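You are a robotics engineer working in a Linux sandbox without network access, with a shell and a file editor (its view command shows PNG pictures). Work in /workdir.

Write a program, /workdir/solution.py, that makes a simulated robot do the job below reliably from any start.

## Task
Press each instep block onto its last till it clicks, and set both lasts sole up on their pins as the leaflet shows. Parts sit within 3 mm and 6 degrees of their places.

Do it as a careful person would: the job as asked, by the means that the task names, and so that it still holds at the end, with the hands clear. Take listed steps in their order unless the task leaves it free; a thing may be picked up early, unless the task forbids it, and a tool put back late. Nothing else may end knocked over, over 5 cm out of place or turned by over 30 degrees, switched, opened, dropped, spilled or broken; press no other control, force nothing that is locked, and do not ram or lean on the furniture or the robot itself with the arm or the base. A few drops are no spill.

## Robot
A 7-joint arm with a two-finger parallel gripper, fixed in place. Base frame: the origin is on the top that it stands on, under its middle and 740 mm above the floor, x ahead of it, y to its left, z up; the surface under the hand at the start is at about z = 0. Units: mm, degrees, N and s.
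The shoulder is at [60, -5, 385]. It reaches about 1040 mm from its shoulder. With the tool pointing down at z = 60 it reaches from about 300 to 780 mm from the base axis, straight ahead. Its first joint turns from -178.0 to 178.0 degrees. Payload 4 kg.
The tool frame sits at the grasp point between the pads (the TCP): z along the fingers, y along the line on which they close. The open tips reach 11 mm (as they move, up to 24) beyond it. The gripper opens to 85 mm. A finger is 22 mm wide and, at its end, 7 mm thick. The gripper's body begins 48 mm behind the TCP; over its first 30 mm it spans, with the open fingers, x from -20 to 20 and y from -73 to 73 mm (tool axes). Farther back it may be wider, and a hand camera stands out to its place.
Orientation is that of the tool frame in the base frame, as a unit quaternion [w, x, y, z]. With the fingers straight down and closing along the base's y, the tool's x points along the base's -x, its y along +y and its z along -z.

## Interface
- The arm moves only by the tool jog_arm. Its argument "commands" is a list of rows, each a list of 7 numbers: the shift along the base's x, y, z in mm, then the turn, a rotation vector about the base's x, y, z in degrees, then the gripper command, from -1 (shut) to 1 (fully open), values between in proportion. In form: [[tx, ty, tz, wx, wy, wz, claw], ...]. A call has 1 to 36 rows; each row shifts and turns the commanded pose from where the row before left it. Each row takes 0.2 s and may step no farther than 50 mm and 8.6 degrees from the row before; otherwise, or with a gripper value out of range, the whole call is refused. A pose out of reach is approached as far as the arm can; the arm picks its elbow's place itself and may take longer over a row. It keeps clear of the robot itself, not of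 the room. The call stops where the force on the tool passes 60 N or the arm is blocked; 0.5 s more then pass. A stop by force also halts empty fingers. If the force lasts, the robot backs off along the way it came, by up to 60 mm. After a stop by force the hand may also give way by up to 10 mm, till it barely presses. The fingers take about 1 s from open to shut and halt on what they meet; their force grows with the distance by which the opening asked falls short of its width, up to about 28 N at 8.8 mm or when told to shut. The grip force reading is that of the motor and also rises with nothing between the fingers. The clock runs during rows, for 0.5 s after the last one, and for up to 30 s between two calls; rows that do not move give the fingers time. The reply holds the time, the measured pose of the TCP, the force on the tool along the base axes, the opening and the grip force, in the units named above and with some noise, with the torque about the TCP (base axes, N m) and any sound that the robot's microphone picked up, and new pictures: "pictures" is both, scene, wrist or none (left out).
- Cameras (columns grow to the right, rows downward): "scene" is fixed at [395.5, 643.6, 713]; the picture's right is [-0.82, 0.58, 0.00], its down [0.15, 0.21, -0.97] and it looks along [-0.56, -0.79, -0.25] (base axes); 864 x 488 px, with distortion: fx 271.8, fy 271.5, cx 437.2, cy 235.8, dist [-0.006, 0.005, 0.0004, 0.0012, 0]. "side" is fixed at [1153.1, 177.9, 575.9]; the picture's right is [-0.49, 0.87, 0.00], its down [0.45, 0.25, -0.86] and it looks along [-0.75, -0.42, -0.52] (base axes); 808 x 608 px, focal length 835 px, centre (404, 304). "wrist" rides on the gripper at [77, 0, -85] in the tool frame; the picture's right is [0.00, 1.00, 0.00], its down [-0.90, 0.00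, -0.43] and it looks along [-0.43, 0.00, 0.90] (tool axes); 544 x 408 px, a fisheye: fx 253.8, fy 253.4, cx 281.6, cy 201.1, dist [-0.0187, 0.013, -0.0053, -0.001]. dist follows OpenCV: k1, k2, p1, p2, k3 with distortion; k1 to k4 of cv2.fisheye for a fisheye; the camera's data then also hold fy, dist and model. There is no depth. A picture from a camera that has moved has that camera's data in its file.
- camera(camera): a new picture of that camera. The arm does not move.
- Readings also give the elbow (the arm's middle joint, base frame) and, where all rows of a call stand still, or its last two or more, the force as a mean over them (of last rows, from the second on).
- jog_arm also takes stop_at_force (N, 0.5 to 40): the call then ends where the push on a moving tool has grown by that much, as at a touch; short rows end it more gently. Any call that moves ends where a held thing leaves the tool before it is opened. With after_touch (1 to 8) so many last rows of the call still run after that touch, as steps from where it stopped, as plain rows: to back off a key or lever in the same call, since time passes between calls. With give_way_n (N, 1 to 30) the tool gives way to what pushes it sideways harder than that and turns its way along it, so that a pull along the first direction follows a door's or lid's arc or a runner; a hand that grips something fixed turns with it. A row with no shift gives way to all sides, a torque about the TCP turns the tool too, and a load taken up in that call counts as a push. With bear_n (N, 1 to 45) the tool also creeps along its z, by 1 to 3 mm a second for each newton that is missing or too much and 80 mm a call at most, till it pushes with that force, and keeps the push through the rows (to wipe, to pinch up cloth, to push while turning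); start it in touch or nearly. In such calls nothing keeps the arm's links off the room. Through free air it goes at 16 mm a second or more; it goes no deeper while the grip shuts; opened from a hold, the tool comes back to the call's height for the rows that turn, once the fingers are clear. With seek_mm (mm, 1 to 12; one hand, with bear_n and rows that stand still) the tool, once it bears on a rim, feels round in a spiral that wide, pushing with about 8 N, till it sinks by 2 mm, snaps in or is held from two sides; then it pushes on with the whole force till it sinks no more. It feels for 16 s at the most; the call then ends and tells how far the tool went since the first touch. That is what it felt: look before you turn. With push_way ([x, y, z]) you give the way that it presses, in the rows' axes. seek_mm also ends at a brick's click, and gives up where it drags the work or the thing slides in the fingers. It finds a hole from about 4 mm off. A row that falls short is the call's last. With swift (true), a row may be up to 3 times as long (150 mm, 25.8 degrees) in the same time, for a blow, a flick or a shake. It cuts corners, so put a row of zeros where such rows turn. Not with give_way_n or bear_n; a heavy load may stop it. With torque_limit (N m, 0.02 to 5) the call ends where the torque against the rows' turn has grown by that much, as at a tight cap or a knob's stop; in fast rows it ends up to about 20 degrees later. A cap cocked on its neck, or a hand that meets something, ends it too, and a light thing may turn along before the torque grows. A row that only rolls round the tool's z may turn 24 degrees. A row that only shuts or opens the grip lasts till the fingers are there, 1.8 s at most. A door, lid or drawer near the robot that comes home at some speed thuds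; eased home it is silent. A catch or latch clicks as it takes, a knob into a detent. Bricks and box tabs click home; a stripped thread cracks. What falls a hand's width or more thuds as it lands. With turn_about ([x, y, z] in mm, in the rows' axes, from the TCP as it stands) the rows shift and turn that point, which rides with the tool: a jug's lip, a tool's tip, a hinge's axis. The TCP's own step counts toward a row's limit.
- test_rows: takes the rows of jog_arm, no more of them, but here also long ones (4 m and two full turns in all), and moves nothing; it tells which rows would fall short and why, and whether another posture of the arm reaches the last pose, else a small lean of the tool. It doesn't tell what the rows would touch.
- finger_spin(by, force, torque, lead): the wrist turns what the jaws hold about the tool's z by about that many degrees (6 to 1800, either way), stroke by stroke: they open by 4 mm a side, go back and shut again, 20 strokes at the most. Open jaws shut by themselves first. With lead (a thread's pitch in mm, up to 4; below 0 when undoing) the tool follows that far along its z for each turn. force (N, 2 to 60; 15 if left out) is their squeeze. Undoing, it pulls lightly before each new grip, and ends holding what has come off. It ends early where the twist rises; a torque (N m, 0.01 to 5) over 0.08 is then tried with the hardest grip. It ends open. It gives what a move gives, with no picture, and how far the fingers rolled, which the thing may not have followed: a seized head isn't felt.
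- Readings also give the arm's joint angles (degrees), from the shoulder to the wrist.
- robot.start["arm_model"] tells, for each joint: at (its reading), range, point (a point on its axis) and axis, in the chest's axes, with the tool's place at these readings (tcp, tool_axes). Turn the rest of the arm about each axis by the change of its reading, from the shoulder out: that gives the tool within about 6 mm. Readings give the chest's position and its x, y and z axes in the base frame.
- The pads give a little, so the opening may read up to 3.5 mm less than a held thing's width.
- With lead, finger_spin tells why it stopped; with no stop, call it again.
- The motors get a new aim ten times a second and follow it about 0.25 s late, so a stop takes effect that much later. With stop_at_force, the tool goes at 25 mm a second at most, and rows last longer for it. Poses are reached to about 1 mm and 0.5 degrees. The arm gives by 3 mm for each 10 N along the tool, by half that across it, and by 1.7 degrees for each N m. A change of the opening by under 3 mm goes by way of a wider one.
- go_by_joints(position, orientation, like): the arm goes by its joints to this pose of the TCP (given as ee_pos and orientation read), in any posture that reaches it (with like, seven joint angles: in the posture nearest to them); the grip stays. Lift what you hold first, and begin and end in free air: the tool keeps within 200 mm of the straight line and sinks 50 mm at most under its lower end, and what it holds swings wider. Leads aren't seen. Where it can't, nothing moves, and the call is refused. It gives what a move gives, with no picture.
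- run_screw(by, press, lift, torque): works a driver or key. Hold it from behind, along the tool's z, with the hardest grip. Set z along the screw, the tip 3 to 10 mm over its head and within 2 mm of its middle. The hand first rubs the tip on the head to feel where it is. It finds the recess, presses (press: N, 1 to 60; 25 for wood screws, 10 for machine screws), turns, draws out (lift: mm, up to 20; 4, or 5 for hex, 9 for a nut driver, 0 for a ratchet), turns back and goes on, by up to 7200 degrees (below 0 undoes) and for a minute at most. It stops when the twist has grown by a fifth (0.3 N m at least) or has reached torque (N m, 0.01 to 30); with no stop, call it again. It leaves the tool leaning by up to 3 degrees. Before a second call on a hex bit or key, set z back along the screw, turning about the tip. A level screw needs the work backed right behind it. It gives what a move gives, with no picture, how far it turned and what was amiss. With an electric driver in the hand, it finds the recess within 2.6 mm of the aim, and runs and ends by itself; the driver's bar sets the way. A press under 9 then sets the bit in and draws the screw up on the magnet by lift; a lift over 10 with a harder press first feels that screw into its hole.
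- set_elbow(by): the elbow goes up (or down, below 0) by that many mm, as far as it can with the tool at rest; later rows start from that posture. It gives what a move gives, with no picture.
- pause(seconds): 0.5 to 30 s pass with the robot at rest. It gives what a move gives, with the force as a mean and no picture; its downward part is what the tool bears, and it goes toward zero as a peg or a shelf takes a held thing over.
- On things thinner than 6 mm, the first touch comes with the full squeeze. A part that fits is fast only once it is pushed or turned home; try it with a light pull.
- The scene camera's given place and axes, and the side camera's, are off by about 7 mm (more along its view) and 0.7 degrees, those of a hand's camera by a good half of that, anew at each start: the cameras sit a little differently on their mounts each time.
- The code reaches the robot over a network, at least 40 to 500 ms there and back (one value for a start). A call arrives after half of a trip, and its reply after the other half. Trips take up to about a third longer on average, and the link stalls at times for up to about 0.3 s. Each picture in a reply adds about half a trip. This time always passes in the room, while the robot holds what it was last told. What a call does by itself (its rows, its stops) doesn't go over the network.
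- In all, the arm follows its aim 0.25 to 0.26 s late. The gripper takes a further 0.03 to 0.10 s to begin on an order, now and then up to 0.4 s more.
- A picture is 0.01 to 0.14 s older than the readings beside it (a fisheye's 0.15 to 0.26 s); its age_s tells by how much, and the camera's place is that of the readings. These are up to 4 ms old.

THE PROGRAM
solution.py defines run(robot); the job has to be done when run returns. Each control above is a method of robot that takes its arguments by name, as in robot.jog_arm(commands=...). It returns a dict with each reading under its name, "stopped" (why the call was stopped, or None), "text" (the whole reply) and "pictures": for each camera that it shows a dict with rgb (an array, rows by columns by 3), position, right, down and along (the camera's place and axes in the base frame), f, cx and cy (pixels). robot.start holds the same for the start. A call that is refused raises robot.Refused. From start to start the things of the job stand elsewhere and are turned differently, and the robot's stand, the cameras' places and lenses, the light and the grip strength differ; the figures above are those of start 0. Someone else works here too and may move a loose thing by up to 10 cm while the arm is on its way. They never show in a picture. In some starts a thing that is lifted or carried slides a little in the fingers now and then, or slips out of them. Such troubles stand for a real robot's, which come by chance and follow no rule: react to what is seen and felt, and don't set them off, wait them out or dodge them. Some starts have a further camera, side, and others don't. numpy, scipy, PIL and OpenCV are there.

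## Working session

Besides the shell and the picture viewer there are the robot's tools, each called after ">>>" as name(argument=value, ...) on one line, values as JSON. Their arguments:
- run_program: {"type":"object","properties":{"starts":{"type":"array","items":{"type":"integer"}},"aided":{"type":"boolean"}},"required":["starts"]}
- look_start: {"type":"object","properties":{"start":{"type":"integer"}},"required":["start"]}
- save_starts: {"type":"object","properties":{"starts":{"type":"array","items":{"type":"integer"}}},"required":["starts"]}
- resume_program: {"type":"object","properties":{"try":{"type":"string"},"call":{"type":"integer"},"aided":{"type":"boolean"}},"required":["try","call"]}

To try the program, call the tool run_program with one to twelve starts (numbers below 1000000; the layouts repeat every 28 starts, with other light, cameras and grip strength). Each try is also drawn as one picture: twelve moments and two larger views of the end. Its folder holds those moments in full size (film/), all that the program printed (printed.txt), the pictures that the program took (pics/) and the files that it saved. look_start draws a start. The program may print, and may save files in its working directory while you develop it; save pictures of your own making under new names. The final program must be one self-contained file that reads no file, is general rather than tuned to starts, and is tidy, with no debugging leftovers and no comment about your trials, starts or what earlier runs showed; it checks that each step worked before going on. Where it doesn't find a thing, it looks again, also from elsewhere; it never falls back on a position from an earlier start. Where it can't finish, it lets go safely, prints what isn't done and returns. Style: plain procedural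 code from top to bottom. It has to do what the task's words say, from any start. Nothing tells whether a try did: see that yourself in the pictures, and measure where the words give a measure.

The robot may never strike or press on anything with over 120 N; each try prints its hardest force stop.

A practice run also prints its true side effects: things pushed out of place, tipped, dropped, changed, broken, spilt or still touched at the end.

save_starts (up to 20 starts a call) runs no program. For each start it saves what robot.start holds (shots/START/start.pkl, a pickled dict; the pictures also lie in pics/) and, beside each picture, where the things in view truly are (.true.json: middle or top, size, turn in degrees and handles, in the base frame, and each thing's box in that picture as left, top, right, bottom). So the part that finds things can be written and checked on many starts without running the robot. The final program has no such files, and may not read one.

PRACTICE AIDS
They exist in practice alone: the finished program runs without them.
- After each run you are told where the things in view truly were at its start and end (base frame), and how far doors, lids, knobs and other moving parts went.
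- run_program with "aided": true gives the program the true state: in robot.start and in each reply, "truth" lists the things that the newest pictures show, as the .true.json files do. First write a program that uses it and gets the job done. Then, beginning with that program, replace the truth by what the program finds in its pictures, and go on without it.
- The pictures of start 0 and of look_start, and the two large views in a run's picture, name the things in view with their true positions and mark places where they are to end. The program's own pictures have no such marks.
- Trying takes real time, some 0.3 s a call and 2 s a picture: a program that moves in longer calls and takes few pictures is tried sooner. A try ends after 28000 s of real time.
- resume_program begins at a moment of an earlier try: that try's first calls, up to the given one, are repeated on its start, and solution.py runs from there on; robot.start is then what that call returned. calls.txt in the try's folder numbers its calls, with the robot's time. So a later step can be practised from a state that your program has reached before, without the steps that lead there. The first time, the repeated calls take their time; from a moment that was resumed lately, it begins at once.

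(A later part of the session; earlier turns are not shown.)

```bash
cd /workdir; ls; wc -l src/*.py; cat dev/mk.sh; cat dev/ed.py; diff -r src dev/src_047 && echo same
```

```text
__pycache__
dev
pics
runs
shots
solution.py
src
start0
v
   87 src/a_head.py
  139 src/b_shapes.py
  280 src/c_vision.py
  351 src/d_arm.py
  154 src/e_moves.py
  280 src/f_find.py
  275 src/g_handle.py
  271 src/h_task.py
 1837 total
#!/bin/sh
# sh dev/mk.sh [final]
cd /workdir
if [ "$1" = final ]; then
  cat src/[a-z]_*.py | grep -v '^ *trace(' | python -c "import sys; sys.stdout.write(sys.stdin.read().rstrip()+'\n')" > solution.py
  grep -n "trace" solution.py; awk 'length>120{print FILENAME": "FNR": "length}' solution.py; python -m pyflakes solution.py 2>/dev/null
else cat src/[a-z]_*.py dev/logtail.py > solution.py; fi
python -m py_compile solution.py && wc -l solution.py
import glob
def sub(old,new):
    hit=[p for p in glob.glob('/workdir/src/*.py') if old in open(p).read()]; assert len(hit)==1,(old,hit)
    s=open(hit[0]).read(); assert s.count(old)==1,(old,s.count(old)); open(hit[0],'w').write(s.replace(old,new))
def cut(a,b,new):
    hit=[p for p in glob.glob('/workdir/src/*.py') if a in open(p).read()]; assert len(hit)==1,(a,hit)
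    s=open(hit[0]).read(); i=s.index(a); j=s.index(b,i+1) if b else len(s); open(hit[0],'w').write(s[:i]+new+s[j:])
same
```

```bash
cd /workdir; cat src/a_head.py src/d_arm.py
```

```text
"""Press each instep block onto its last and set both lasts sole up on their pins.

Units are mm, degrees and N. A pose is a 4 x 4 matrix in the base frame.
"""
from itertools import combinations, product, takewhile
from types import SimpleNamespace

import cv2
import numpy as np
from scipy.spatial.transform import Rotation

X, Y, Z = 0, 1, 2


class Trouble(Exception):
    """A step did not work; the text says why."""


class Slip(Trouble):
    """A part slid in the fingers or out of them."""


class Click(Trouble):
    """A block has become fast on its last, which ends whatever was being done with it."""


class Refusal(Trouble):
    """The robot refused a move, and nothing moved."""


# ---------------------------------------------------------------- poses

def shift(x=0.0, y=0.0, z=0.0):
    pose = np.eye(4)
    pose[:3, 3] = x, y, z
    return pose


def turn(axis, degrees):
    """Pose turned about one axis, or a stack of them for an array of angles."""
    angle = np.radians(np.asarray(degrees, float))
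    pose = np.tile(np.eye(4), angle.shape + (1, 1))
    j, k = (axis + 1) % 3, (axis + 2) % 3
    pose[..., j, j] = pose[..., k, k] = np.cos(angle)
    pose[..., k, j] = np.sin(angle)
    pose[..., j, k] = -np.sin(angle)
    return pose


def nudge(step):
    """Pose from a shift and a rotation vector."""
    pose = shift(*step[:3])
    pose[:3, :3] = cv2.Rodrigues(np.radians(np.asarray(step[3:6], float)))[0]
    return pose


def step_between(a, b):
    """Shift and rotation vector, along the base axes, that lead from pose a to pose b."""
    spin = Rotation.from_matrix(b[:3, :3] @ np.swapaxes(a[..., :3, :3], -1, -2)).as_rotvec(degrees=True)
    return np.concatenate([b[:3, 3] - a[..., :3, 3], spin], axis=-1)


def is_near(a, b, distance, degrees):
    step = step_between(a, b)
    return norm(step[:3]) < distance and norm(step[3:]) < degrees


def inverse(pose):
    return np.linalg.inv(pose)


def place(pose, points):
    return np.asarray(points, float) @ pose[:3, :3].T + pose[:3, 3]


def norm(vectors):
    return np.linalg.norm(vectors, axis=-1)


def bearing(vector):
    return np.degrees(np.arctan2(vector[1], vector[0]))


def wrap(degrees):
    return (degrees + 180) % 360 - 180


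# ---------------------------------------------------------------- the arm and the room round it

cell = SimpleNamespace()        # what is known of the robot and the bench; filled in by set_up

DOWN = turn(Y, 180)             # the tool pointing straight down
CAMERA = shift(76.9, 0, -84.6) @ turn(Y, -25.4)     # in the tool's frame, z along its view
JOINTS = [(Z, 1), (Y, 1), (Z, -1), (Y, 1), (Z, -1), (Y, 1), (Z, -1)]
MESH, SPAN = 5, 1150            # cell size and half width of the maps of the bench
GRID = np.dstack([*np.mgrid[-SPAN:SPAN + 1:MESH, -SPAN:SPAN + 1:MESH][::-1], np.zeros((2 * SPAN // MESH + 1,) * 2)])
NO_LOAD = np.zeros((0, 3))
CLEARANCE = 30                  # kept under the hand and its load on the way
RANDOM = np.random.default_rng(0)
DETOUR = 500                    # the strain charged for carrying a part by the joints, not by a level way


def lattice(*ranges):
    return np.array(list(product(*(np.linspace(low, high, (high - low) // 30 + 2) for low, high in ranges))))


def make_hand():
    """Points on the open fingers, the gripper's body and what is bolted to it, in the tool's frame."""
    finger = np.r_[lattice((-11, 11), (24, 48), (-20, 19)), lattice((-14, 14), (40, 62), (-48, -25)),
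                   lattice((-20, 20), (0, 71), (-78, -48))]
    return np.concatenate([finger, finger * [1, -1, 1], *(circle(0, 0, z, 46) for z in range(-290, -80, 40)),
                           lattice((55, 100), (-20, 20), (-120, -75)), lattice((-55, -40), (-25, 25), (-110, -65)),
                           lattice((50, 75), (-45, 45), (-160, -125))])


HAND = make_hand()
# The robot's own plate, column and camera mast.
FOOT = make_shape([("metal", lattice((-95, 125), (-125, 210), (100, 100)), 0), ("metal", circle(60, 0, 450, 65), 0),
                   ("metal", circle(-55, 165, 1100, 25), 0)])
ELBOW_ROOM = make_shape([("metal", circle(-55, 165, 1100, 118), 0)])    # kept free of the arm round the mast


def joint_frames(postures):
    """Frames of the seven joints and of the tool, for an array of postures."""
    frames, frame = [], shift(*cell.shoulder)
    for k, (axis, sense) in enumerate(JOINTS):
        frame = frame @ turn(axis, sense * postures[..., k])
        frames.append(frame)
        if axis == Y:
            frame = frame @ shift(z=cell.links[k // 2])
    return np.stack([*frames, frame @ turn(Z, 180)], axis=-3)


def postures_for(pose):
    """Postures that reach a pose, with the elbow swung to either side and the wrist bent either way."""
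    upper, fore, hand = cell.links
    wrist = place(pose, [0, 0, -hand]) - cell.shoulder
    reach = norm(wrist)
    if not 200 < reach < upper + fore - 1:
        return np.zeros((0, 7))
    ahead = wrist / reach
    aside = np.cross(ahead, [0, 0, 1]) / norm(ahead[:2])
    along = (upper ** 2 - fore ** 2 + reach ** 2) / (2 * reach)
    swing = np.radians(np.arange(-70, 71, 10))[:, None]
    elbow = along * ahead + np.sqrt(upper ** 2 - along ** 2) * (np.cos(swing) * np.cross(aside, ahead)
                                                                + np.sin(swing) * aside)
    postures, frame = np.zeros((len(swing), 7)), np.eye(3)
    for k, link in ((0, elbow), (2, wrist - elbow), (4, pose[:3, Z])):
        x, y, z = (link[..., None, :] @ frame)[..., 0, :].T
        heading, bend = np.degrees([np.arctan2(y, x), np.arctan2(np.hypot(x, y), z)])
        postures[:, k], postures[:, k + 1] = JOINTS[k][1] * heading, bend
        frame = frame @ (turn(Z, heading) @ turn(Y, bend))[:, :3, :3]
    postures[:, 6] = -bearing((-pose[:3, X] @ frame).T)
    return wrap(np.r_[postures, postures * [1, 1, 1, 1, 1, -1, 1] + [0, 0, 0, 0, 180, 0, 180]])


def present_posture():
    return np.array(cell.reading["joint angles"], float)


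def follow(postures, poses):
    """The postures passed when the arm is jogged through poses, always by the least joint motion."""
    track = []
    for pose in poses:
        for _ in range(2):
            frames = joint_frames(postures)
            axes = np.stack([sense * frames[:, k, :3, axis] for k, (axis, sense) in enumerate(JOINTS)], axis=1)
            slopes = np.dstack([np.radians(np.cross(axes, frames[:, 7:, :3, 3] - frames[:, :7, :3, 3])), axes])
            square = slopes.transpose(0, 2, 1) @ slopes + 1e-4 * np.eye(6)
            error = step_between(frames[:, 7], pose)[..., None]
            postures = postures + (slopes @ np.linalg.solve(square, error))[..., 0]
        track.append(postures)
    return np.array(track)


def in_between(poses, stride, degrees):
    """Poses along the straight lines through the given ones, no farther apart than stride and degrees."""
    filled = [poses[0]]
    for first, second in zip(poses, poses[1:]):
        step = step_between(first, second)
        count = int(max(norm(step[:3]) / stride, norm(step[3:]) / degrees)) + 1
        filled += [shift(*first[:3, 3]) @ nudge(step * k / count) @ shift(*-first[:3, 3]) @ first
                   for k in range(1, count + 1)]
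    return np.array(filled)


def squares(points):
    return np.clip(np.round((points[..., :2] + SPAN) / MESH).astype(np.int32), 0, len(GRID) - 1)


def read_map(chart, points):
    index = squares(points)
    return chart[index[..., Y], index[..., X]]


def disc(radius):
    return cv2.getStructuringElement(cv2.MORPH_ELLIPSE, (2 * round(radius / MESH) + 1,) * 2)


def height_map(shape, pose):
    heights, points = np.zeros(GRID.shape[:2], np.float32), place(pose, shape.points)
    for _, index in sorted(shape.pieces, key=lambda piece: points[piece[1], Z].max()):
        cv2.fillConvexPoly(heights, cv2.convexHull(squares(points[index])), max(float(points[index, Z].max()), 1))
    return heights


def note_footprint(shape, pose):
    """Mark the bench under a known thing, so that it is not taken for a strange one."""
    cell.wood |= cv2.dilate(height_map(shape, pose), disc(20)) > 0


def bench_map():
    """The bench, 790 deep from the wall and as long as the wood round the stand; and the wall behind the leaflet."""
    local = place(inverse(cell.stand), GRID)
    depth = place(inverse(cell.stand) @ cell.leaflet, [115, 0, 0])[X] - local[..., X]
    strip = (depth > 0) & (depth < 790)
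    patches = cv2.connectedComponents(np.uint8(strip & cell.wood & (depth < 500)))[1]
    right, left = np.percentile(local[patches == read_map(patches, cell.stand[:3, 3]), Y], [0.3, 99.7])
    return strip & (local[..., Y] > right) & (local[..., Y] < left), depth <= 0


def distance_inside(area):
    return MESH * cv2.distanceTransform(np.uint8(area), cv2.DIST_L2, 5)


def gap_between(part, other):
    """How far apart two parts are, seen from above."""
    first, second = (place(item.pose, item.shape.points[::2])[:, :2] for item in (part, other))
    return norm(first[:, None] - second).min()


def lies_on(part, other):
    """Whether a block lies loose on top of a last."""
    return (part is part.pair.block and part is not cell.held and other is other.pair.last
            and middle_of(part)[Z] > 36 and gap_between(part, other) < 12)


def map_room(ignored=None):
    """Maps of the bench, without a part that is held, or one that is ignored and what lies on or under it.

    tight, wide and arm: heights of what is in the way, widened for the hand at work, under way and for the arm.
    space: distance to the nearest thing or edge. toll: how bad a place it is for a part to fall.
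    """
    heights = height_map(FOOT, np.eye(4))
    safe = heights == 0
    if cell.leaflet is not None:
        bench, wall = bench_map()
        strange = cv2.morphologyEx(np.uint8(bench & ~cell.wood), cv2.MORPH_OPEN, disc(15))
        heights = np.max([heights, 130 * strange, np.float32(2000) * wall, height_map(LEAFLET, cell.leaflet)], axis=0)
        safe = bench & (heights == 0)
        heights = np.maximum(heights, height_map(STAND, cell.stand))
    for part in cell.parts:
        if part.pose is None or part is cell.held or part is ignored:
            continue
        if not (ignored and (lies_on(ignored, part) or lies_on(part, ignored))):
            heights = np.maximum(heights, height_map(part.shape, part.pose))
    tight, wide, arm = (cv2.dilate(heights, disc(radius)) for radius in (7, 25, 70))
    arm = np.maximum(arm, height_map(ELBOW_ROOM, np.eye(4)))
    space = distance_inside(safe & (heights == 0))
    toll = (1 + 6 * np.maximum(1 - space / 100, 0) + 20 * np.maximum(1 - distance_inside(safe) / 200, 0) ** 2
            + np.maximum(abs(norm(GRID[..., :2] - cell.shoulder[:2]) - 500) - 170, 0) / 6)
    return SimpleNamespace(tight=tight, wide=wide, arm=arm, space=space, toll=toll)


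def carried(poses, points):
    """Where points are that ride on each of the poses."""
    return points @ np.swapaxes(poses[..., :3, :3], -1, -2) + poses[..., None, :3, 3]


def load_of(part, grip):
    """Points of a part, if there is one, in the frame of the tool that holds it."""
    return place(inverse(grip), part.shape.points[::5]) if part else NO_LOAD


def headroom(chart, poses, points):
    """Height above a map of each of the points, which ride on each of the poses."""
    moved = carried(poses, points)
    return moved[..., Z] - read_map(chart, moved)


def arm_headroom(room, frames):
    shoulder, elbow, wrist = (frames[..., k:k + 1, :3, 3] for k in (1, 3, 5))
    shares = np.linspace(0, 1, 6)[:, None]
    points = np.concatenate([elbow + (shoulder - elbow) * shares / 2, elbow + (wrist - elbow) * shares], axis=-2)
    return points[..., Z] - 60 - read_map(room.arm, points)


def raised(room, pose, load):
    """The pose, lifted till the hand and its load are well clear of all that they can be lifted over."""
    lifts = CLEARANCE - headroom(room.wide, pose, np.r_[HAND, load])
    return shift(z=lifts.max(where=lifts < 400, initial=0)) @ pose


def strains(room, postures, path, legs=()):
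    """How hard it is to jog along a path from each of the postures; infinite where the arm cannot.

    The legs, each (part, grip, poses), are strokes to which a part is to be carried after that.
    """
    track = follow(postures, path)
    frames, moves = joint_frames(track), abs(np.diff(track, axis=0))
    margins = (cell.swing - abs(track - cell.middle)).min(axis=0)
    usable = (margins.min(axis=1) > 6) & (arm_headroom(room, frames).min(axis=(0, 2)) > 0)
    usable &= (norm(frames[:, :, 7, :3, 3] - path[:, None, :3, 3]).max(axis=0) < 3) & (moves.max(axis=(0, 2)) < 35)
    strain = np.where(usable, (np.maximum(30 - margins, 0) ** 2).sum(axis=1) / 10 + moves.sum(axis=(0, 2)) / 20, np.inf)
    if legs and usable.any():
        strain[usable] += np.minimum(plan_carry(room, track[-1, usable], path[-1], legs)[0], DETOUR)
    return strain


def plan_stroke(room, poses, load, legs=()):
    """How hard it is for the arm to jog through poses, and the best posture for the first; or None."""
    points = np.r_[HAND, load]
    if headroom(room.tight, np.array(poses), points).min() < -1 or not len(postures_for(poses[-1])):
        return None
    entry, leave = raised(room, poses[0], load), raised(room, poses[-1], load)
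    path, postures = in_between([entry, *poses, leave], 50, 12), postures_for(entry)
    postures = postures[(abs(postures - cell.middle) < cell.swing - 6).all(axis=1)]
    if not len(postures) or headroom(room.tight, path, points).min() < -1:
        return None
    if headroom(room.wide, np.array([entry, leave]), points).min() < CLEARANCE - 1:
        return None
    strain = (strains(room, postures, path, legs) + abs(postures[:, 2]) / 8
              + abs(postures - present_posture()).sum(axis=1) / 15)
    if strain.min() == np.inf:
        return None
    return strain.min(), follow(postures[[strain.argmin()]], in_between([entry, poses[0]], 50, 12))[-1, 0]


def way_across(room, start, goal, shares):
    """Points at shares of a way that keeps, as far as it can, over bare wood and within easy reach."""
    bends = np.array(list(product(np.linspace(-0.6, 0.6, 25), np.linspace(-0.3, 0.3, 13))))
    aside = bends @ np.sin(np.outer([np.pi, 2 * np.pi], shares))
    ways = start + np.outer(shares, goal - start) + aside[..., None] * np.cross([0, 0, 1], goal - start)
    return ways[(norm(np.diff(ways, axis=1)) * read_map(room.toll, ways[:, 1:])).sum(axis=1).argmin()]


def level_way(room, part, grip, start, goal, long_way):
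    """Poses that take a part from start to goal, low and level; what tilting it needs is done at one end."""
    spin = goal @ inverse(start)
    yaw = bearing([spin[X, X] + spin[Y, Y], spin[Y, X] - spin[X, Y]])
    tilt = step_between(start, turn(Z, -yaw) @ goal) * [0, 0, 0, 1, 1, 1]
    yaw -= long_way * np.copysign(360, yaw)
    moving, tilting = int(max(norm(goal[:3, 3] - start[:3, 3]) / 20, abs(yaw) / 6.5)) + 2, int(norm(tilt) / 6.5) + 1
    steps = np.arange(moving + tilting + 1)
    tilt_first = abs((start @ inverse(grip))[Z, X]) > 0.7      # the part is on end
    along = np.clip((steps - tilting * tilt_first) / moving, 0, 1)
    tilted = np.clip((steps - moving * (not tilt_first)) / tilting, 0, 1)
    poses = turn(Z, yaw * along) @ np.array([nudge(tilt * share) for share in tilted]) @ start
    poses[:, :3, 3] = way_across(room, start[:3, 3], goal[:3, 3], along)
    heights = poses[:, Z, 3] + CLEARANCE - headroom(room.wide, poses, np.r_[HAND, load_of(part, grip)]).min(axis=1)
    heights[[0, -1]] = np.maximum(heights[[0, -1]], poses[[0, -1], Z, 3])
    poses[:, Z, 3] = np.minimum((heights - 12 * abs(steps - steps[:, None])).max(axis=1), 900)
    return poses


def plan_carry(room, postures, start, legs):
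    """How hard it is from each posture to go through the legs by level ways, and the best way to the first leg."""
    (part, grip, poses), *later = legs
    best, best_way = np.full(len(postures), np.inf), None
    for long_way in (False, True):
        way = level_way(room, part, grip, start, poses[0], long_way)
        path = in_between([start, *way[::2], *poses, shift(z=30) @ poses[-1]], 60, 15)
        strain = strains(room, postures, path, later)
        best, best_way = np.minimum(best, strain), way if strain.min() < best.min() else best_way
        if best.min() < DETOUR:
            break
    return best, best_way


def choose(room, options, load=NO_LOAD, enough=8, legs_for=lambda tag: []):
    """A plan for the best of the options (cost, strokes, tag), a stroke being poses to jog through; or None.

    The plan holds the tag, the first pose, the posture for it and, if a part is held, a level way there if any.
    After setbacks the costs are shaken a little, so that what has failed is not repeated in just the same way.
    """
    found, whole_room = [], cell.held and map_room()
    options = [(cost + RANDOM.uniform(0, cell.pair.setbacks / 2), strokes, tag) for cost, strokes, tag in options]
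    for cost, (poses, *others), tag in sorted(options, key=lambda option: option[0]):
        later = list(takewhile(bool, (plan_stroke(room, stroke, load) for stroke in others)))
        first = len(later) == len(others) and plan_stroke(room, poses, load, legs_for(tag))
        if not first:
            continue
        (strain, posture), way = first, None
        if cell.held:
            legs = [(cell.held, cell.grip, poses), *legs_for(tag)]
            carry, way = plan_carry(whole_room, present_posture()[None], tool_pose(), legs)
            strain = strain + DETOUR if way is None else carry[0]
        found.append(SimpleNamespace(cost=cost + strain + sum(plan[0] for plan in later), strain=strain, tag=tag,
                                     pose=poses[0], posture=posture, way=way))
        if len(found) >= enough * (4 if all(plan.strain >= DETOUR for plan in found) else 1):
            break
    return min(found, key=lambda plan: plan.cost, default=None)


def joint_line(postures, degrees):
    """Postures along the straight lines through the given ones, without the first."""
    return np.concatenate([np.linspace(a, b, int(abs(b - a).max() / degrees) + 2)[1:]
                           for a, b in zip(postures, postures[1:])])


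def route_cost(room, postures, load):
    """Length of a route, weighted for carrying a load high or away from bare wood, and its count of clashes.

    Those that the arm has at the start do not count while it is leaving them.
    """
    line = joint_line(postures, 3)
    frames = joint_frames(line)
    tools = frames[:, 7]
    near = np.c_[headroom(room.wide, tools, np.r_[HAND, load]) < 15, arm_headroom(room, frames) < -10].sum(axis=1)
    clashes = (near - np.minimum.accumulate(near)).sum()
    way = norm(np.diff(tools[:, :3, 3], axis=0)) + 2 * norm(np.diff(line, axis=0))
    if len(load):
        way *= 1 + (tools[1:, Z, 3] / 200) ** 2 + read_map(room.toll, tools[1:, :3, 3]) / 3
    return way.sum() + 1e5 * (clashes > 0) + 100 * near.sum(), clashes


def find_route(room, start, goal, load):
    """Postures that lead from start to goal: the straight line in joint angles, bent where that pays."""
    def through(postures):
        return np.array([start, *np.clip(postures, cell.middle - cell.swing + 8, cell.middle + cell.swing - 8), goal])

    route = np.linspace(start, goal, 4)
    straight = route_cost(room, route, load)
    drawn_in = [through(np.array([start, goal]) + [0, -back, 0, bend, 0, 0, 0])
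                for back, bend in product((12, 25, 40, 60), (0, 20, 40))]
    route = min([route, *drawn_in], key=lambda route: route_cost(room, route, load)) if straight[1] else route
    cost, clashes = route_cost(room, route, load)
    for spread in [30, 12, 5] * 150 * bool(straight[1] or len(load)):
        change = RANDOM.normal(size=7) + RANDOM.normal(size=(2, 7)) / 2
        trial = through(route[1:3] + spread * (RANDOM.random(7) < 0.4) * change)
        score = route_cost(room, trial, load)
        if score[0] < cost:
            route, (cost, clashes) = trial, score
    if clashes:
        raise Trouble("no free way for the arm")
    return route if cost < 0.8 * straight[0] else np.array([start, goal])
```

```bash
cd /workdir; cat src/e_moves.py src/f_find.py
```

```text
# ---------------------------------------------------------------- moving and looking

def lose(part, near):
    part.pose, part.astray = shift(*near[:2]) @ resting(part.shape, part.rests[0]), True


def note_joined(pair):
    pair.stage, pair.last.shape, pair.block.pose, pair.block.astray = JOINED, pair.whole, None, True
    cell.held = None if cell.held is pair.block else cell.held


def note_parted(pair, near):
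    pair.stage, pair.last.shape = APART, pair.bare
    lose(pair.block, near)


def command(control, **arguments):
    """Use one of the robot's controls, and notice if a block clicks home or pops off, or a held part has gone."""
    try:
        cell.reading = getattr(cell.robot, control)(**arguments)
    except cell.robot.Refused as refusal:
        raise Refusal(f"a move was refused: {refusal}") from None
    pair = cell.held.pair if cell.held else cell.pair
    gap, here = cell.reading["finger_gap"], cell.reading["ee_pos"]
    if heard("pop") and pair.stage >= JOINED:
        note_parted(pair, here)
        lose(pair.last, here)
        cell.held = None if gap < 33 else cell.held
        raise Slip(f"the {pair.block.name} popped off its last")
    if heard("snap") and pair.stage == APART:
        note_joined(pair)
        raise Click(f"the {pair.block.name} clicked onto its last")
    if cell.held and gap < 33:
        part, cell.held = cell.held, None
        lose(part, here)
        raise Slip(f"the {part.name} slipped out of the fingers")
    return cell.reading


def heard(sound):
    return any(line.startswith("heard") and sound in line for line in cell.reading["text"].splitlines())


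def tool_pose():
    pose = shift(*cell.reading["ee_pos"])
    pose[:3, :3] = Rotation.from_quat(np.roll(cell.reading["orientation"], -1)).as_matrix()
    return pose


def still_rows(count):
    return [[0, 0, 0, 0, 0, 0, cell.claw]] * count


def jog(poses, stride=25, rest=2, **options):
    """Jog along straight lines through poses; tells whether something stopped the tool."""
    path = in_between([tool_pose(), *poses], stride, 7)
    rows = [[*step_between(a, b).tolist(), cell.claw] for a, b in zip(path, path[1:])] + still_rows(rest)
    return any(command("jog_arm", commands=rows[k:k + 36], **options)["stopped"] for k in range(0, len(rows), 36))


def glide(poses, stride=25, **options):
    """Jog through free air."""
    if jog(poses, stride, **options):
        raise Trouble(f"the hand was stopped: {cell.reading['stopped']}")


def settle_at(pose, stride=25, **options):
    """Jog to a pose and take out what is left of the error."""
    glide([pose], stride, **options)
    for _ in range(3):
        if is_near(tool_pose(), pose, 0.8, 0.5) or norm(cell.reading["ft_force"]) > 10:
            break
        glide([pose])
    if not is_near(tool_pose(), pose, 3, 3):
        raise Trouble("the hand fell short of its place")


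def feel_down(depth, force):
    """Lower the tool slowly by up to depth; tells whether it met that force."""
    return jog([shift(z=-depth) @ tool_pose()], 2, 0, stop_at_force=force)


def set_fingers(opening):
    cell.claw = float(np.clip(opening / 42.5 - 1, -1, 1))
    command("jog_arm", commands=still_rows(7))


def lift_clear(room):
    clear = raised(room, tool_pose(), load_of(cell.held, cell.grip))
    if clear[Z, 3] > tool_pose()[Z, 3] + 8:
        glide([clear], 15)


def swing_to(start, goal):
    """Go by the joints from one posture to another; a move that is refused is halved, or jogged if it is short."""
    tool = joint_frames(goal)[7]
    orientation = np.roll(Rotation.from_matrix(tool[:3, :3]).as_quat(), 1)
    try:
        command("go_by_joints", position=tool[:3, 3].tolist(), orientation=orientation.tolist(), like=goal.tolist())
    except Refusal:
        if abs(goal - start).max() < 8:
            glide([tool])
        else:
            swing_to(start, (start + goal) / 2)
            swing_to((start + goal) / 2, goal)
    if cell.reading["stopped"]:
        raise Trouble(f"the arm was stopped: {cell.reading['stopped']}")


def go_to(plan):
    """Go to a plan's first pose: by its level way, or else up, over by the joints and down."""
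    if plan.way is not None:
        trace("level", len(plan.way), plan.way[:, Z, 3].max())
        glide([*plan.way, plan.pose])
        return
    trace("joints", cell.held and cell.held.name)
    room, load = map_room(), load_of(cell.held, cell.grip)
    lift_clear(room)
    entry = raised(room, plan.pose, load)
    start = follow(present_posture()[None], [tool_pose()])[-1, 0]
    goal = follow(plan.posture[None], in_between([plan.pose, entry], 50, 12))[-1, 0]
    stages = [start, *joint_line(find_route(room, start, goal, load), 50)]
    for first, second in zip(stages, stages[1:]):
        swing_to(first, second)
    if entry[Z, 3] > plan.pose[Z, 3] + 3:
        glide([plan.pose], 15)


def note_wood(view):
    near = norm(GRID - view.pose[:3, 3]) < 2.4 * view.pose[Z, 3]
    cell.wood |= near & (sample(view.masks["wood"], project(view, cell.mount, GRID)) > 0.9)


def look():
    """Take a picture with the hand at rest."""
    picture = command("jog_arm", commands=still_rows(2), pictures="wrist")["pictures"]["wrist"]
    view = make_view(picture, (tool_pose() @ CAMERA)[:3, 3], cell.gains)
    note_wood(view)
    return view


def look_at(target, distance, side=None, slant=-10):
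    """Look down at a point; side is the bearing that the hand should have, if that matters."""
    options = []
    for yaw, lean in product(range(0, 360, 30), (-55, -45, -30, -10, 15, 35)):
        pose = shift(*target) @ turn(Z, yaw) @ DOWN @ turn(Y, lean) @ shift(z=-distance) @ inverse(CAMERA)
        options.append((3 * abs(lean - slant) + (0 if side is None else 3 * abs(wrap(yaw - side))), [[pose]], None))
    plan = choose(map_room(), options, enough=16)
    if not plan:
        raise Trouble("no place to look from")
    go_to(plan)
    return look()


# ---------------------------------------------------------------- finding things

def blob_centres(mask):
    _, _, stats, centres = cv2.connectedComponentsWithStats(np.uint8(mask))
    return centres[1:][stats[1:, cv2.CC_STAT_AREA] >= 8]


def find_stand(views):
    """The stand's pose, guessed from a yellow and a blue label the right way apart; or None."""
    found = [(None, 0.6)]
    for view in views:
        labels = [at_height(view, cell.mount, blob_centres(view.masks[colour]), PLATE) for colour in ("yellow", "blue")]
        for left, right in product(*labels):
            if abs(norm(left - right) - 2 * PIN[1]) < 18 and norm(left - view.pose[:3, 3]) < 800:
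                guess = shift(*(left + right)[:2] / 2) @ turn(Z, bearing(left - right) - 90) @ shift(x=28)
                found.append(fit([view], cell.mount, STAND, guess, LYING_FLAT))
    return max(found, key=lambda item: item[1])[0]


def find_leaflet(views):
    """The pose behind the stand at which the leaflet's foot and sides part bright paper from wood; or None."""
    def rim(margin):
        foot = [[-95 + margin, y, max(1.8 * margin, 0)] for y in np.linspace(-190, 190, 12)]
        return np.array(foot + [[-95 + 150 * t, side * (212 - 1.5 * margin), 265 * t]
                                for side in (-1, 1) for t in np.linspace(0.05, 0.5, 6)])

    poses = np.array([cell.stand @ shift(x, y) @ turn(Z, yaw) for x in range(200, 480, 7)
                      for y in range(-240, 241, 10) for yaw in (-6, -3, 0, 3, 6)])
    paper, beside = carried(poses, rim(5)), carried(poses, rim(-5))
    contrast = 0
    for view in views:
        inside, outside = project(view, cell.mount, paper), project(view, cell.mount, beside)
        level = np.log(view.rgb.min(axis=2) + 20)
        step = np.clip(sample(level, inside) - sample(level, outside), 0, 0.35) / 0.35
        contrast = np.maximum(contrast, step * sample(view.masks["wood"], outside))
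    scores = contrast.mean(axis=1)
    return poses[scores.argmax()] if scores.max() > 0.7 else None


def look_round():
    """Draw the hand in high above the bench and turn about the base till the stand and the leaflet are seen."""
    views = [look()]
    heading = bearing(tool_pose()[:3, 3] - cell.shoulder)
    for roll in np.array([-90, 90]) * np.sign(cell.reading["joint angles"][6] + 1e-3):
        for sweep in (0, 45, -45, 90, -90):
            pose = shift(*cell.shoulder[:2]) @ turn(Z, heading + sweep) @ shift(310, 0, 430) @ turn(Z, roll) @ DOWN
            plan = choose(map_room(), [(0, [[pose]], None)])
            if plan:
                go_to(plan)
                views.append(look())
                cell.stand = find_stand(views)
                cell.leaflet = None if cell.stand is None else find_leaflet(views)
                if cell.leaflet is not None:
                    note_footprint(STAND, cell.stand)
                    note_footprint(LEAFLET, cell.leaflet)
                    return views
    raise Trouble("the stand and the leaflet were not found")


def along_bench():
    return [place(cell.stand, [70, y, 0]) for y in (330, -330)]


def survey():
    """Map the bench, learn how the camera sits on the hand, and measure the stand and the parts."""
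    views = look_round()
    heading = bearing(cell.stand[:, X])
    for extra in (0, 45):
        for k, target in enumerate(along_bench()):
            views.append(look_at(target, 500, heading + extra + 90 + 180 * k))
            for side, distance, lean in ((90, 300, -30), (0, 370, 15)):
                views.append(look_at(cell.stand[:3, 3], distance, heading + extra + side + 180 * k, lean))
        mount = calibrate(views, cell.stand[:3, 3])
        pose, support = (None, 0) if mount is None else fit(views, mount, STAND, cell.stand, LYING_FLAT, (14, 7, 3, 2))
        if support > 0.5:
            break
    else:
        raise Trouble("the stand could not be measured")
    cell.mount, cell.stand = mount, pose
    leaflet = find_leaflet(views)
    cell.leaflet = cell.leaflet if leaflet is None else leaflet
    for part in cell.parts:
        pose = find_part(part, views[::-1], part.rests[:1])
        if pose is not None:
            note_found(part, pose)


def blinded(view, part):
    """The view without the pixels of the leaflet and of what could hide the part or be taken for it."""
    things = [(LEAFLET, cell.leaflet)]
    things += [(other.shape, tool_pose() @ inverse(cell.grip) if other is cell.held else other.pose)
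               for other in cell.parts if other is not part and not other.astray
               and (other is cell.held or other.colour == part.colour)]
    covered = np.max([draw_shape(view, cell.mount, shape, pose)[0] for shape, pose in things], axis=0)
    if part is part.pair.block and not part.pair.last.astray:
        covered |= draw_shape(view, cell.mount, part.pair.heel, part.pair.last.pose)[0] * view.masks["green"]
    return SimpleNamespace(**{**vars(view), "blind": view.blind | (cv2.dilate(covered, np.ones((7, 7))) > 0)})


def due(view, shape, pose, colour):
    """The pixels in which a shape should show a colour."""
    return (draw_shape(view, cell.mount, shape, pose)[0] == PAINT[colour]) & ~view.blind


def colour_share(views, shape, pose, painted, seen):
    """Of the pixels in which a shape should show the colour painted, the share that have the colour seen."""
    pixels = np.concatenate([view.masks[seen][due(view, shape, pose, painted)] for view in views])
    return pixels.sum() / (len(pixels) + 10)


def is_genuine(part, views, pose):
    """Whether a fitted pose is on the bench, is filled by the part's colour and does not bear the other pair's."""
    own, other = part.pair.colour, {"yellow": "blue", "blue": "yellow"}[part.pair.colour]
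    return (read_map(cv2.dilate(np.uint8(bench_map()[0]), disc(100)), place(pose, part.shape.middle))
            and sum(colour_share(views, part.shape, pose, part.colour, seen) for seen in {part.colour, own}) > 0.6
            and colour_share(views, part.shape, pose, own, own) >= colour_share(views, part.shape, pose, own, other))


def find_part(part, views, rests, floors=(0,), decoys=()):
    """The pose of a part anywhere in the views but at the decoys, resting at one of the heights; or None."""
    views, best, found = [blinded(view, part) for view in views], 0.6, None
    attitudes = [shift(z=floor) @ resting(part.shape, down) for floor, down in product(floors, rests)]
    for k, view in enumerate(views):
        mask = view.masks[part.colour] | view.masks[part.pair.colour]
        for pose, support in detect([view, *views[:k], *views[k + 1:]], cell.mount, part.shape, attitudes, mask):
            trace("cand", part, pose, support)
            is_decoy = any(norm(place(pose, part.shape.middle) - spot) < 70 for spot in decoys)
            if support > best and not is_decoy and is_genuine(part, views, pose):
                best, found = support, pose
        if best > 0.82:
            break
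    return found


def note_found(part, pose):
    part.pose, part.astray = pose, False
    note_footprint(part.shape, pose)


def check_block(pair, views):
    """See whether a last's notch is filled, and note it if that is news; tells whether the views show enough."""
    pose, colour = pair.last.pose, pair.colour
    views = [blinded(view, pair.last) for view in views]
    notch = [due(view, pair.whole, pose, colour) & ~due(view, pair.bare, pose, colour) for view in views]
    if np.sum(notch) < 200:
        return False
    filled, *empty = (np.concatenate([view.masks[name][pixels] for view, pixels in zip(views, notch)]).mean()
                      for name in (colour, "green", "wood", "slate"))
    trace("block", colour, pair.stage, np.sum(notch), filled, sum(empty))
    if pair.stage == APART and filled > 0.75:
        if pose[Z, Z] < 0.5:        # a loose block would have fallen out
            note_joined(pair)
            raise Click(f"the {pair.block.name} is fast on its last")
        pair.block.pose, pair.block.astray = pose, False
    if pair.stage >= JOINED and filled < 0.15 and sum(empty) > 0.7:
        note_parted(pair, middle_of(pair.last))
        raise Trouble(f"the {pair.block.name} has come off its last")
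    return True


def on_pin(pair, skew=0, sag=0):
    """The pose of a last on its pin, turned by skew from its place and with its toe hanging down by sag."""
    hole = np.multiply(HOLE, [1, pair.hand, 1])
    rim = cell.stand @ shift(PIN[0], pair.hand * PIN[1], COLLAR_TOP) @ turn(Z, skew) @ shift(x=COLLAR)
    return rim @ turn(Y, sag) @ shift(x=-COLLAR) @ turn(X, 180) @ shift(*-hole)


def skew_on_pin(pair, views):
    """By how much a last on its pin is turned from its place; None if it is not seen there."""
    views = [blinded(view, pair.last) for view in views]
    fits = []
    for skew in (0, -10, 10, -22, 22, -35, 35, -50, 50):
        guess = on_pin(pair, skew, SAG)
        fits.append(fit(views, cell.mount, pair.last.shape, guess, ON_PIN, (12, 6, 3, 2, 2), guess))
        if fits[-1][1] > 0.75:
            break
    pose, support = max(fits, key=lambda item: item[1])
    skew = wrap(bearing(pose[:, X]) - bearing(cell.stand[:, X]))
    trace("check", pair.last, pose, support, skew, step_between(on_pin(pair, skew, SAG), pose))
    return skew if support > 0.6 and is_near(on_pin(pair, skew, SAG), pose, 6, 10) else None


def look_for(part, target, distance, swing, decoys):
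    """Look for a part from two sides of a point, and believe what is seen from near by; gives where it seems to be."""
    side, is_last = bearing(tool_pose()[:, X]) + 180 + swing, part is part.pair.last
    try:
        views = [look_at(target, distance, side + 90 * k, slant) for k, slant in enumerate((-30, 15))]
    except Trouble:
        return None
    if is_last and part.pair.stage >= JOINED and skew_on_pin(part.pair, views) is not None:
        part.pose, part.astray, part.pair.stage = on_pin(part.pair), False, MOUNTED
        raise Trouble(f"the {part.name} has dropped onto its pin")
    pose = find_part(part, views, part.rests, (0, PLATE, SEAT) if is_last else (0, PLATE, SEAT, HOLE[Z]), decoys)
    if pose is None:
        return None
    spot = place(pose, part.shape.middle)
    trace("seen", part, pose, max(norm(view.pose[:3, 3] - spot) for view in views))
    if all(norm(view.pose[:3, 3] - spot) < 400 for view in views):
        note_found(part, pose)
        if is_last:
            check_block(part.pair, views)
    return spot


def search(part):
    """Look for a part where it was last seen, then all along the bench; what is seen from afar gets a close look."""
    places = [] if part.pose is None else [(middle_of(part), 300), (middle_of(part), 420)]
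    places += [(target, 480) for target in (cell.stand[:3, 3], *along_bench())] * 2
    decoys = []
    for k, (target, distance) in enumerate(places):
        spot = look_for(part, target, distance, 60 * (k > 0), decoys)
        if part.astray and spot is not None:
            look_for(part, spot, 300, 0, decoys)
            decoys.append(spot)
        if not part.astray:
            return
    raise Trouble(f"the {part.name} was not found")


def find_strays(pair):
    for part in (pair.last, pair.block) if pair.stage == APART else (pair.last,):
        if part.astray:
            search(part)


def track(part, view):
    """Measure a part again in a close view; it must still be about where it was."""
    views = [blinded(view, part)]
    leeway = LYING_FLAT if is_upright(part, part.pose) else LYING_ANYHOW
    for reaches, least in (((16, 8, 4, 2, 2), 0.45), ((4, 2, 2), 0.65)):
        pose, support = fit(views, cell.mount, part.shape, part.pose, leeway, reaches)
        trace("track", part, pose, support)
        if support > least and is_near(part.pose, pose, 15, 12) and is_genuine(part, views, pose):
            break
    else:
        part.astray = True
        raise Trouble(f"the {part.name} is no longer where it was")
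    part.pose = pose
    if part.shape is part.pair.whole:
        check_block(part.pair, [view])


def overlap(view, part, pose):
    """Pixels that have the colours which a part in that pose would show, less those that lack its main colour."""
    canvas = draw_shape(view, cell.mount, part.shape, pose)[0] * ~view.blind
    main, second = (view.masks[colour][canvas == PAINT[colour]] for colour in (part.colour, part.pair.colour))
    return float(2 * main.sum() - len(main) + second.sum())


def measure_grip(view, *other_guesses):
    """Measure how the held part really sits in the fingers; tells whether that could be seen."""
    part, tool = cell.held, tool_pose()

    def refine(guess):
        return fit([view], cell.mount, part.shape, guess, IN_HAND, (16, 8, 4, 3, 2), tool)

    def merit(item):
        slide = step_between(cell.grip, inverse(item[0]) @ tool)
        return item[1] * overlap(view, part, item[0]) ** 3 / (1 + (slide @ slide) / 50 ** 2)

    fits = [refine(tool @ inverse(grip)) for grip in (cell.grip, *other_guesses)]
    if max(support for _, support in fits) < 0.6:
        slides = [tool @ inverse(cell.grip @ shift(x, 0, z) @ turn(Y, tilt))
                  for x, z, tilt in product(range(-16, 17, 8), range(-40, 9, 8), range(-48, 49, 8))]
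        fits += map(refine, sorted(slides, key=lambda pose: overlap(view, part, pose))[-6:])
    pose, support = max(fits, key=merit)
    seen = support > 0.33 and colour_share([view], part.shape, pose, part.colour, part.colour) > 0.7
    trace("grip", part, pose, support, step_between(cell.grip, inverse(pose) @ tool), len(fits), seen)
    cell.grip, part.astray = inverse(pose) @ tool if seen else cell.grip, not seen
    return seen


def grip_has_held(view, *other_guesses):
    """Measure the grip; tells whether the part sits about as it did."""
    before = cell.grip
    if not measure_grip(view, *other_guesses):
        raise Slip(f"the {cell.held.name} cannot be made out in the fingers")
    return is_near(before, cell.grip, 16, 20)
```

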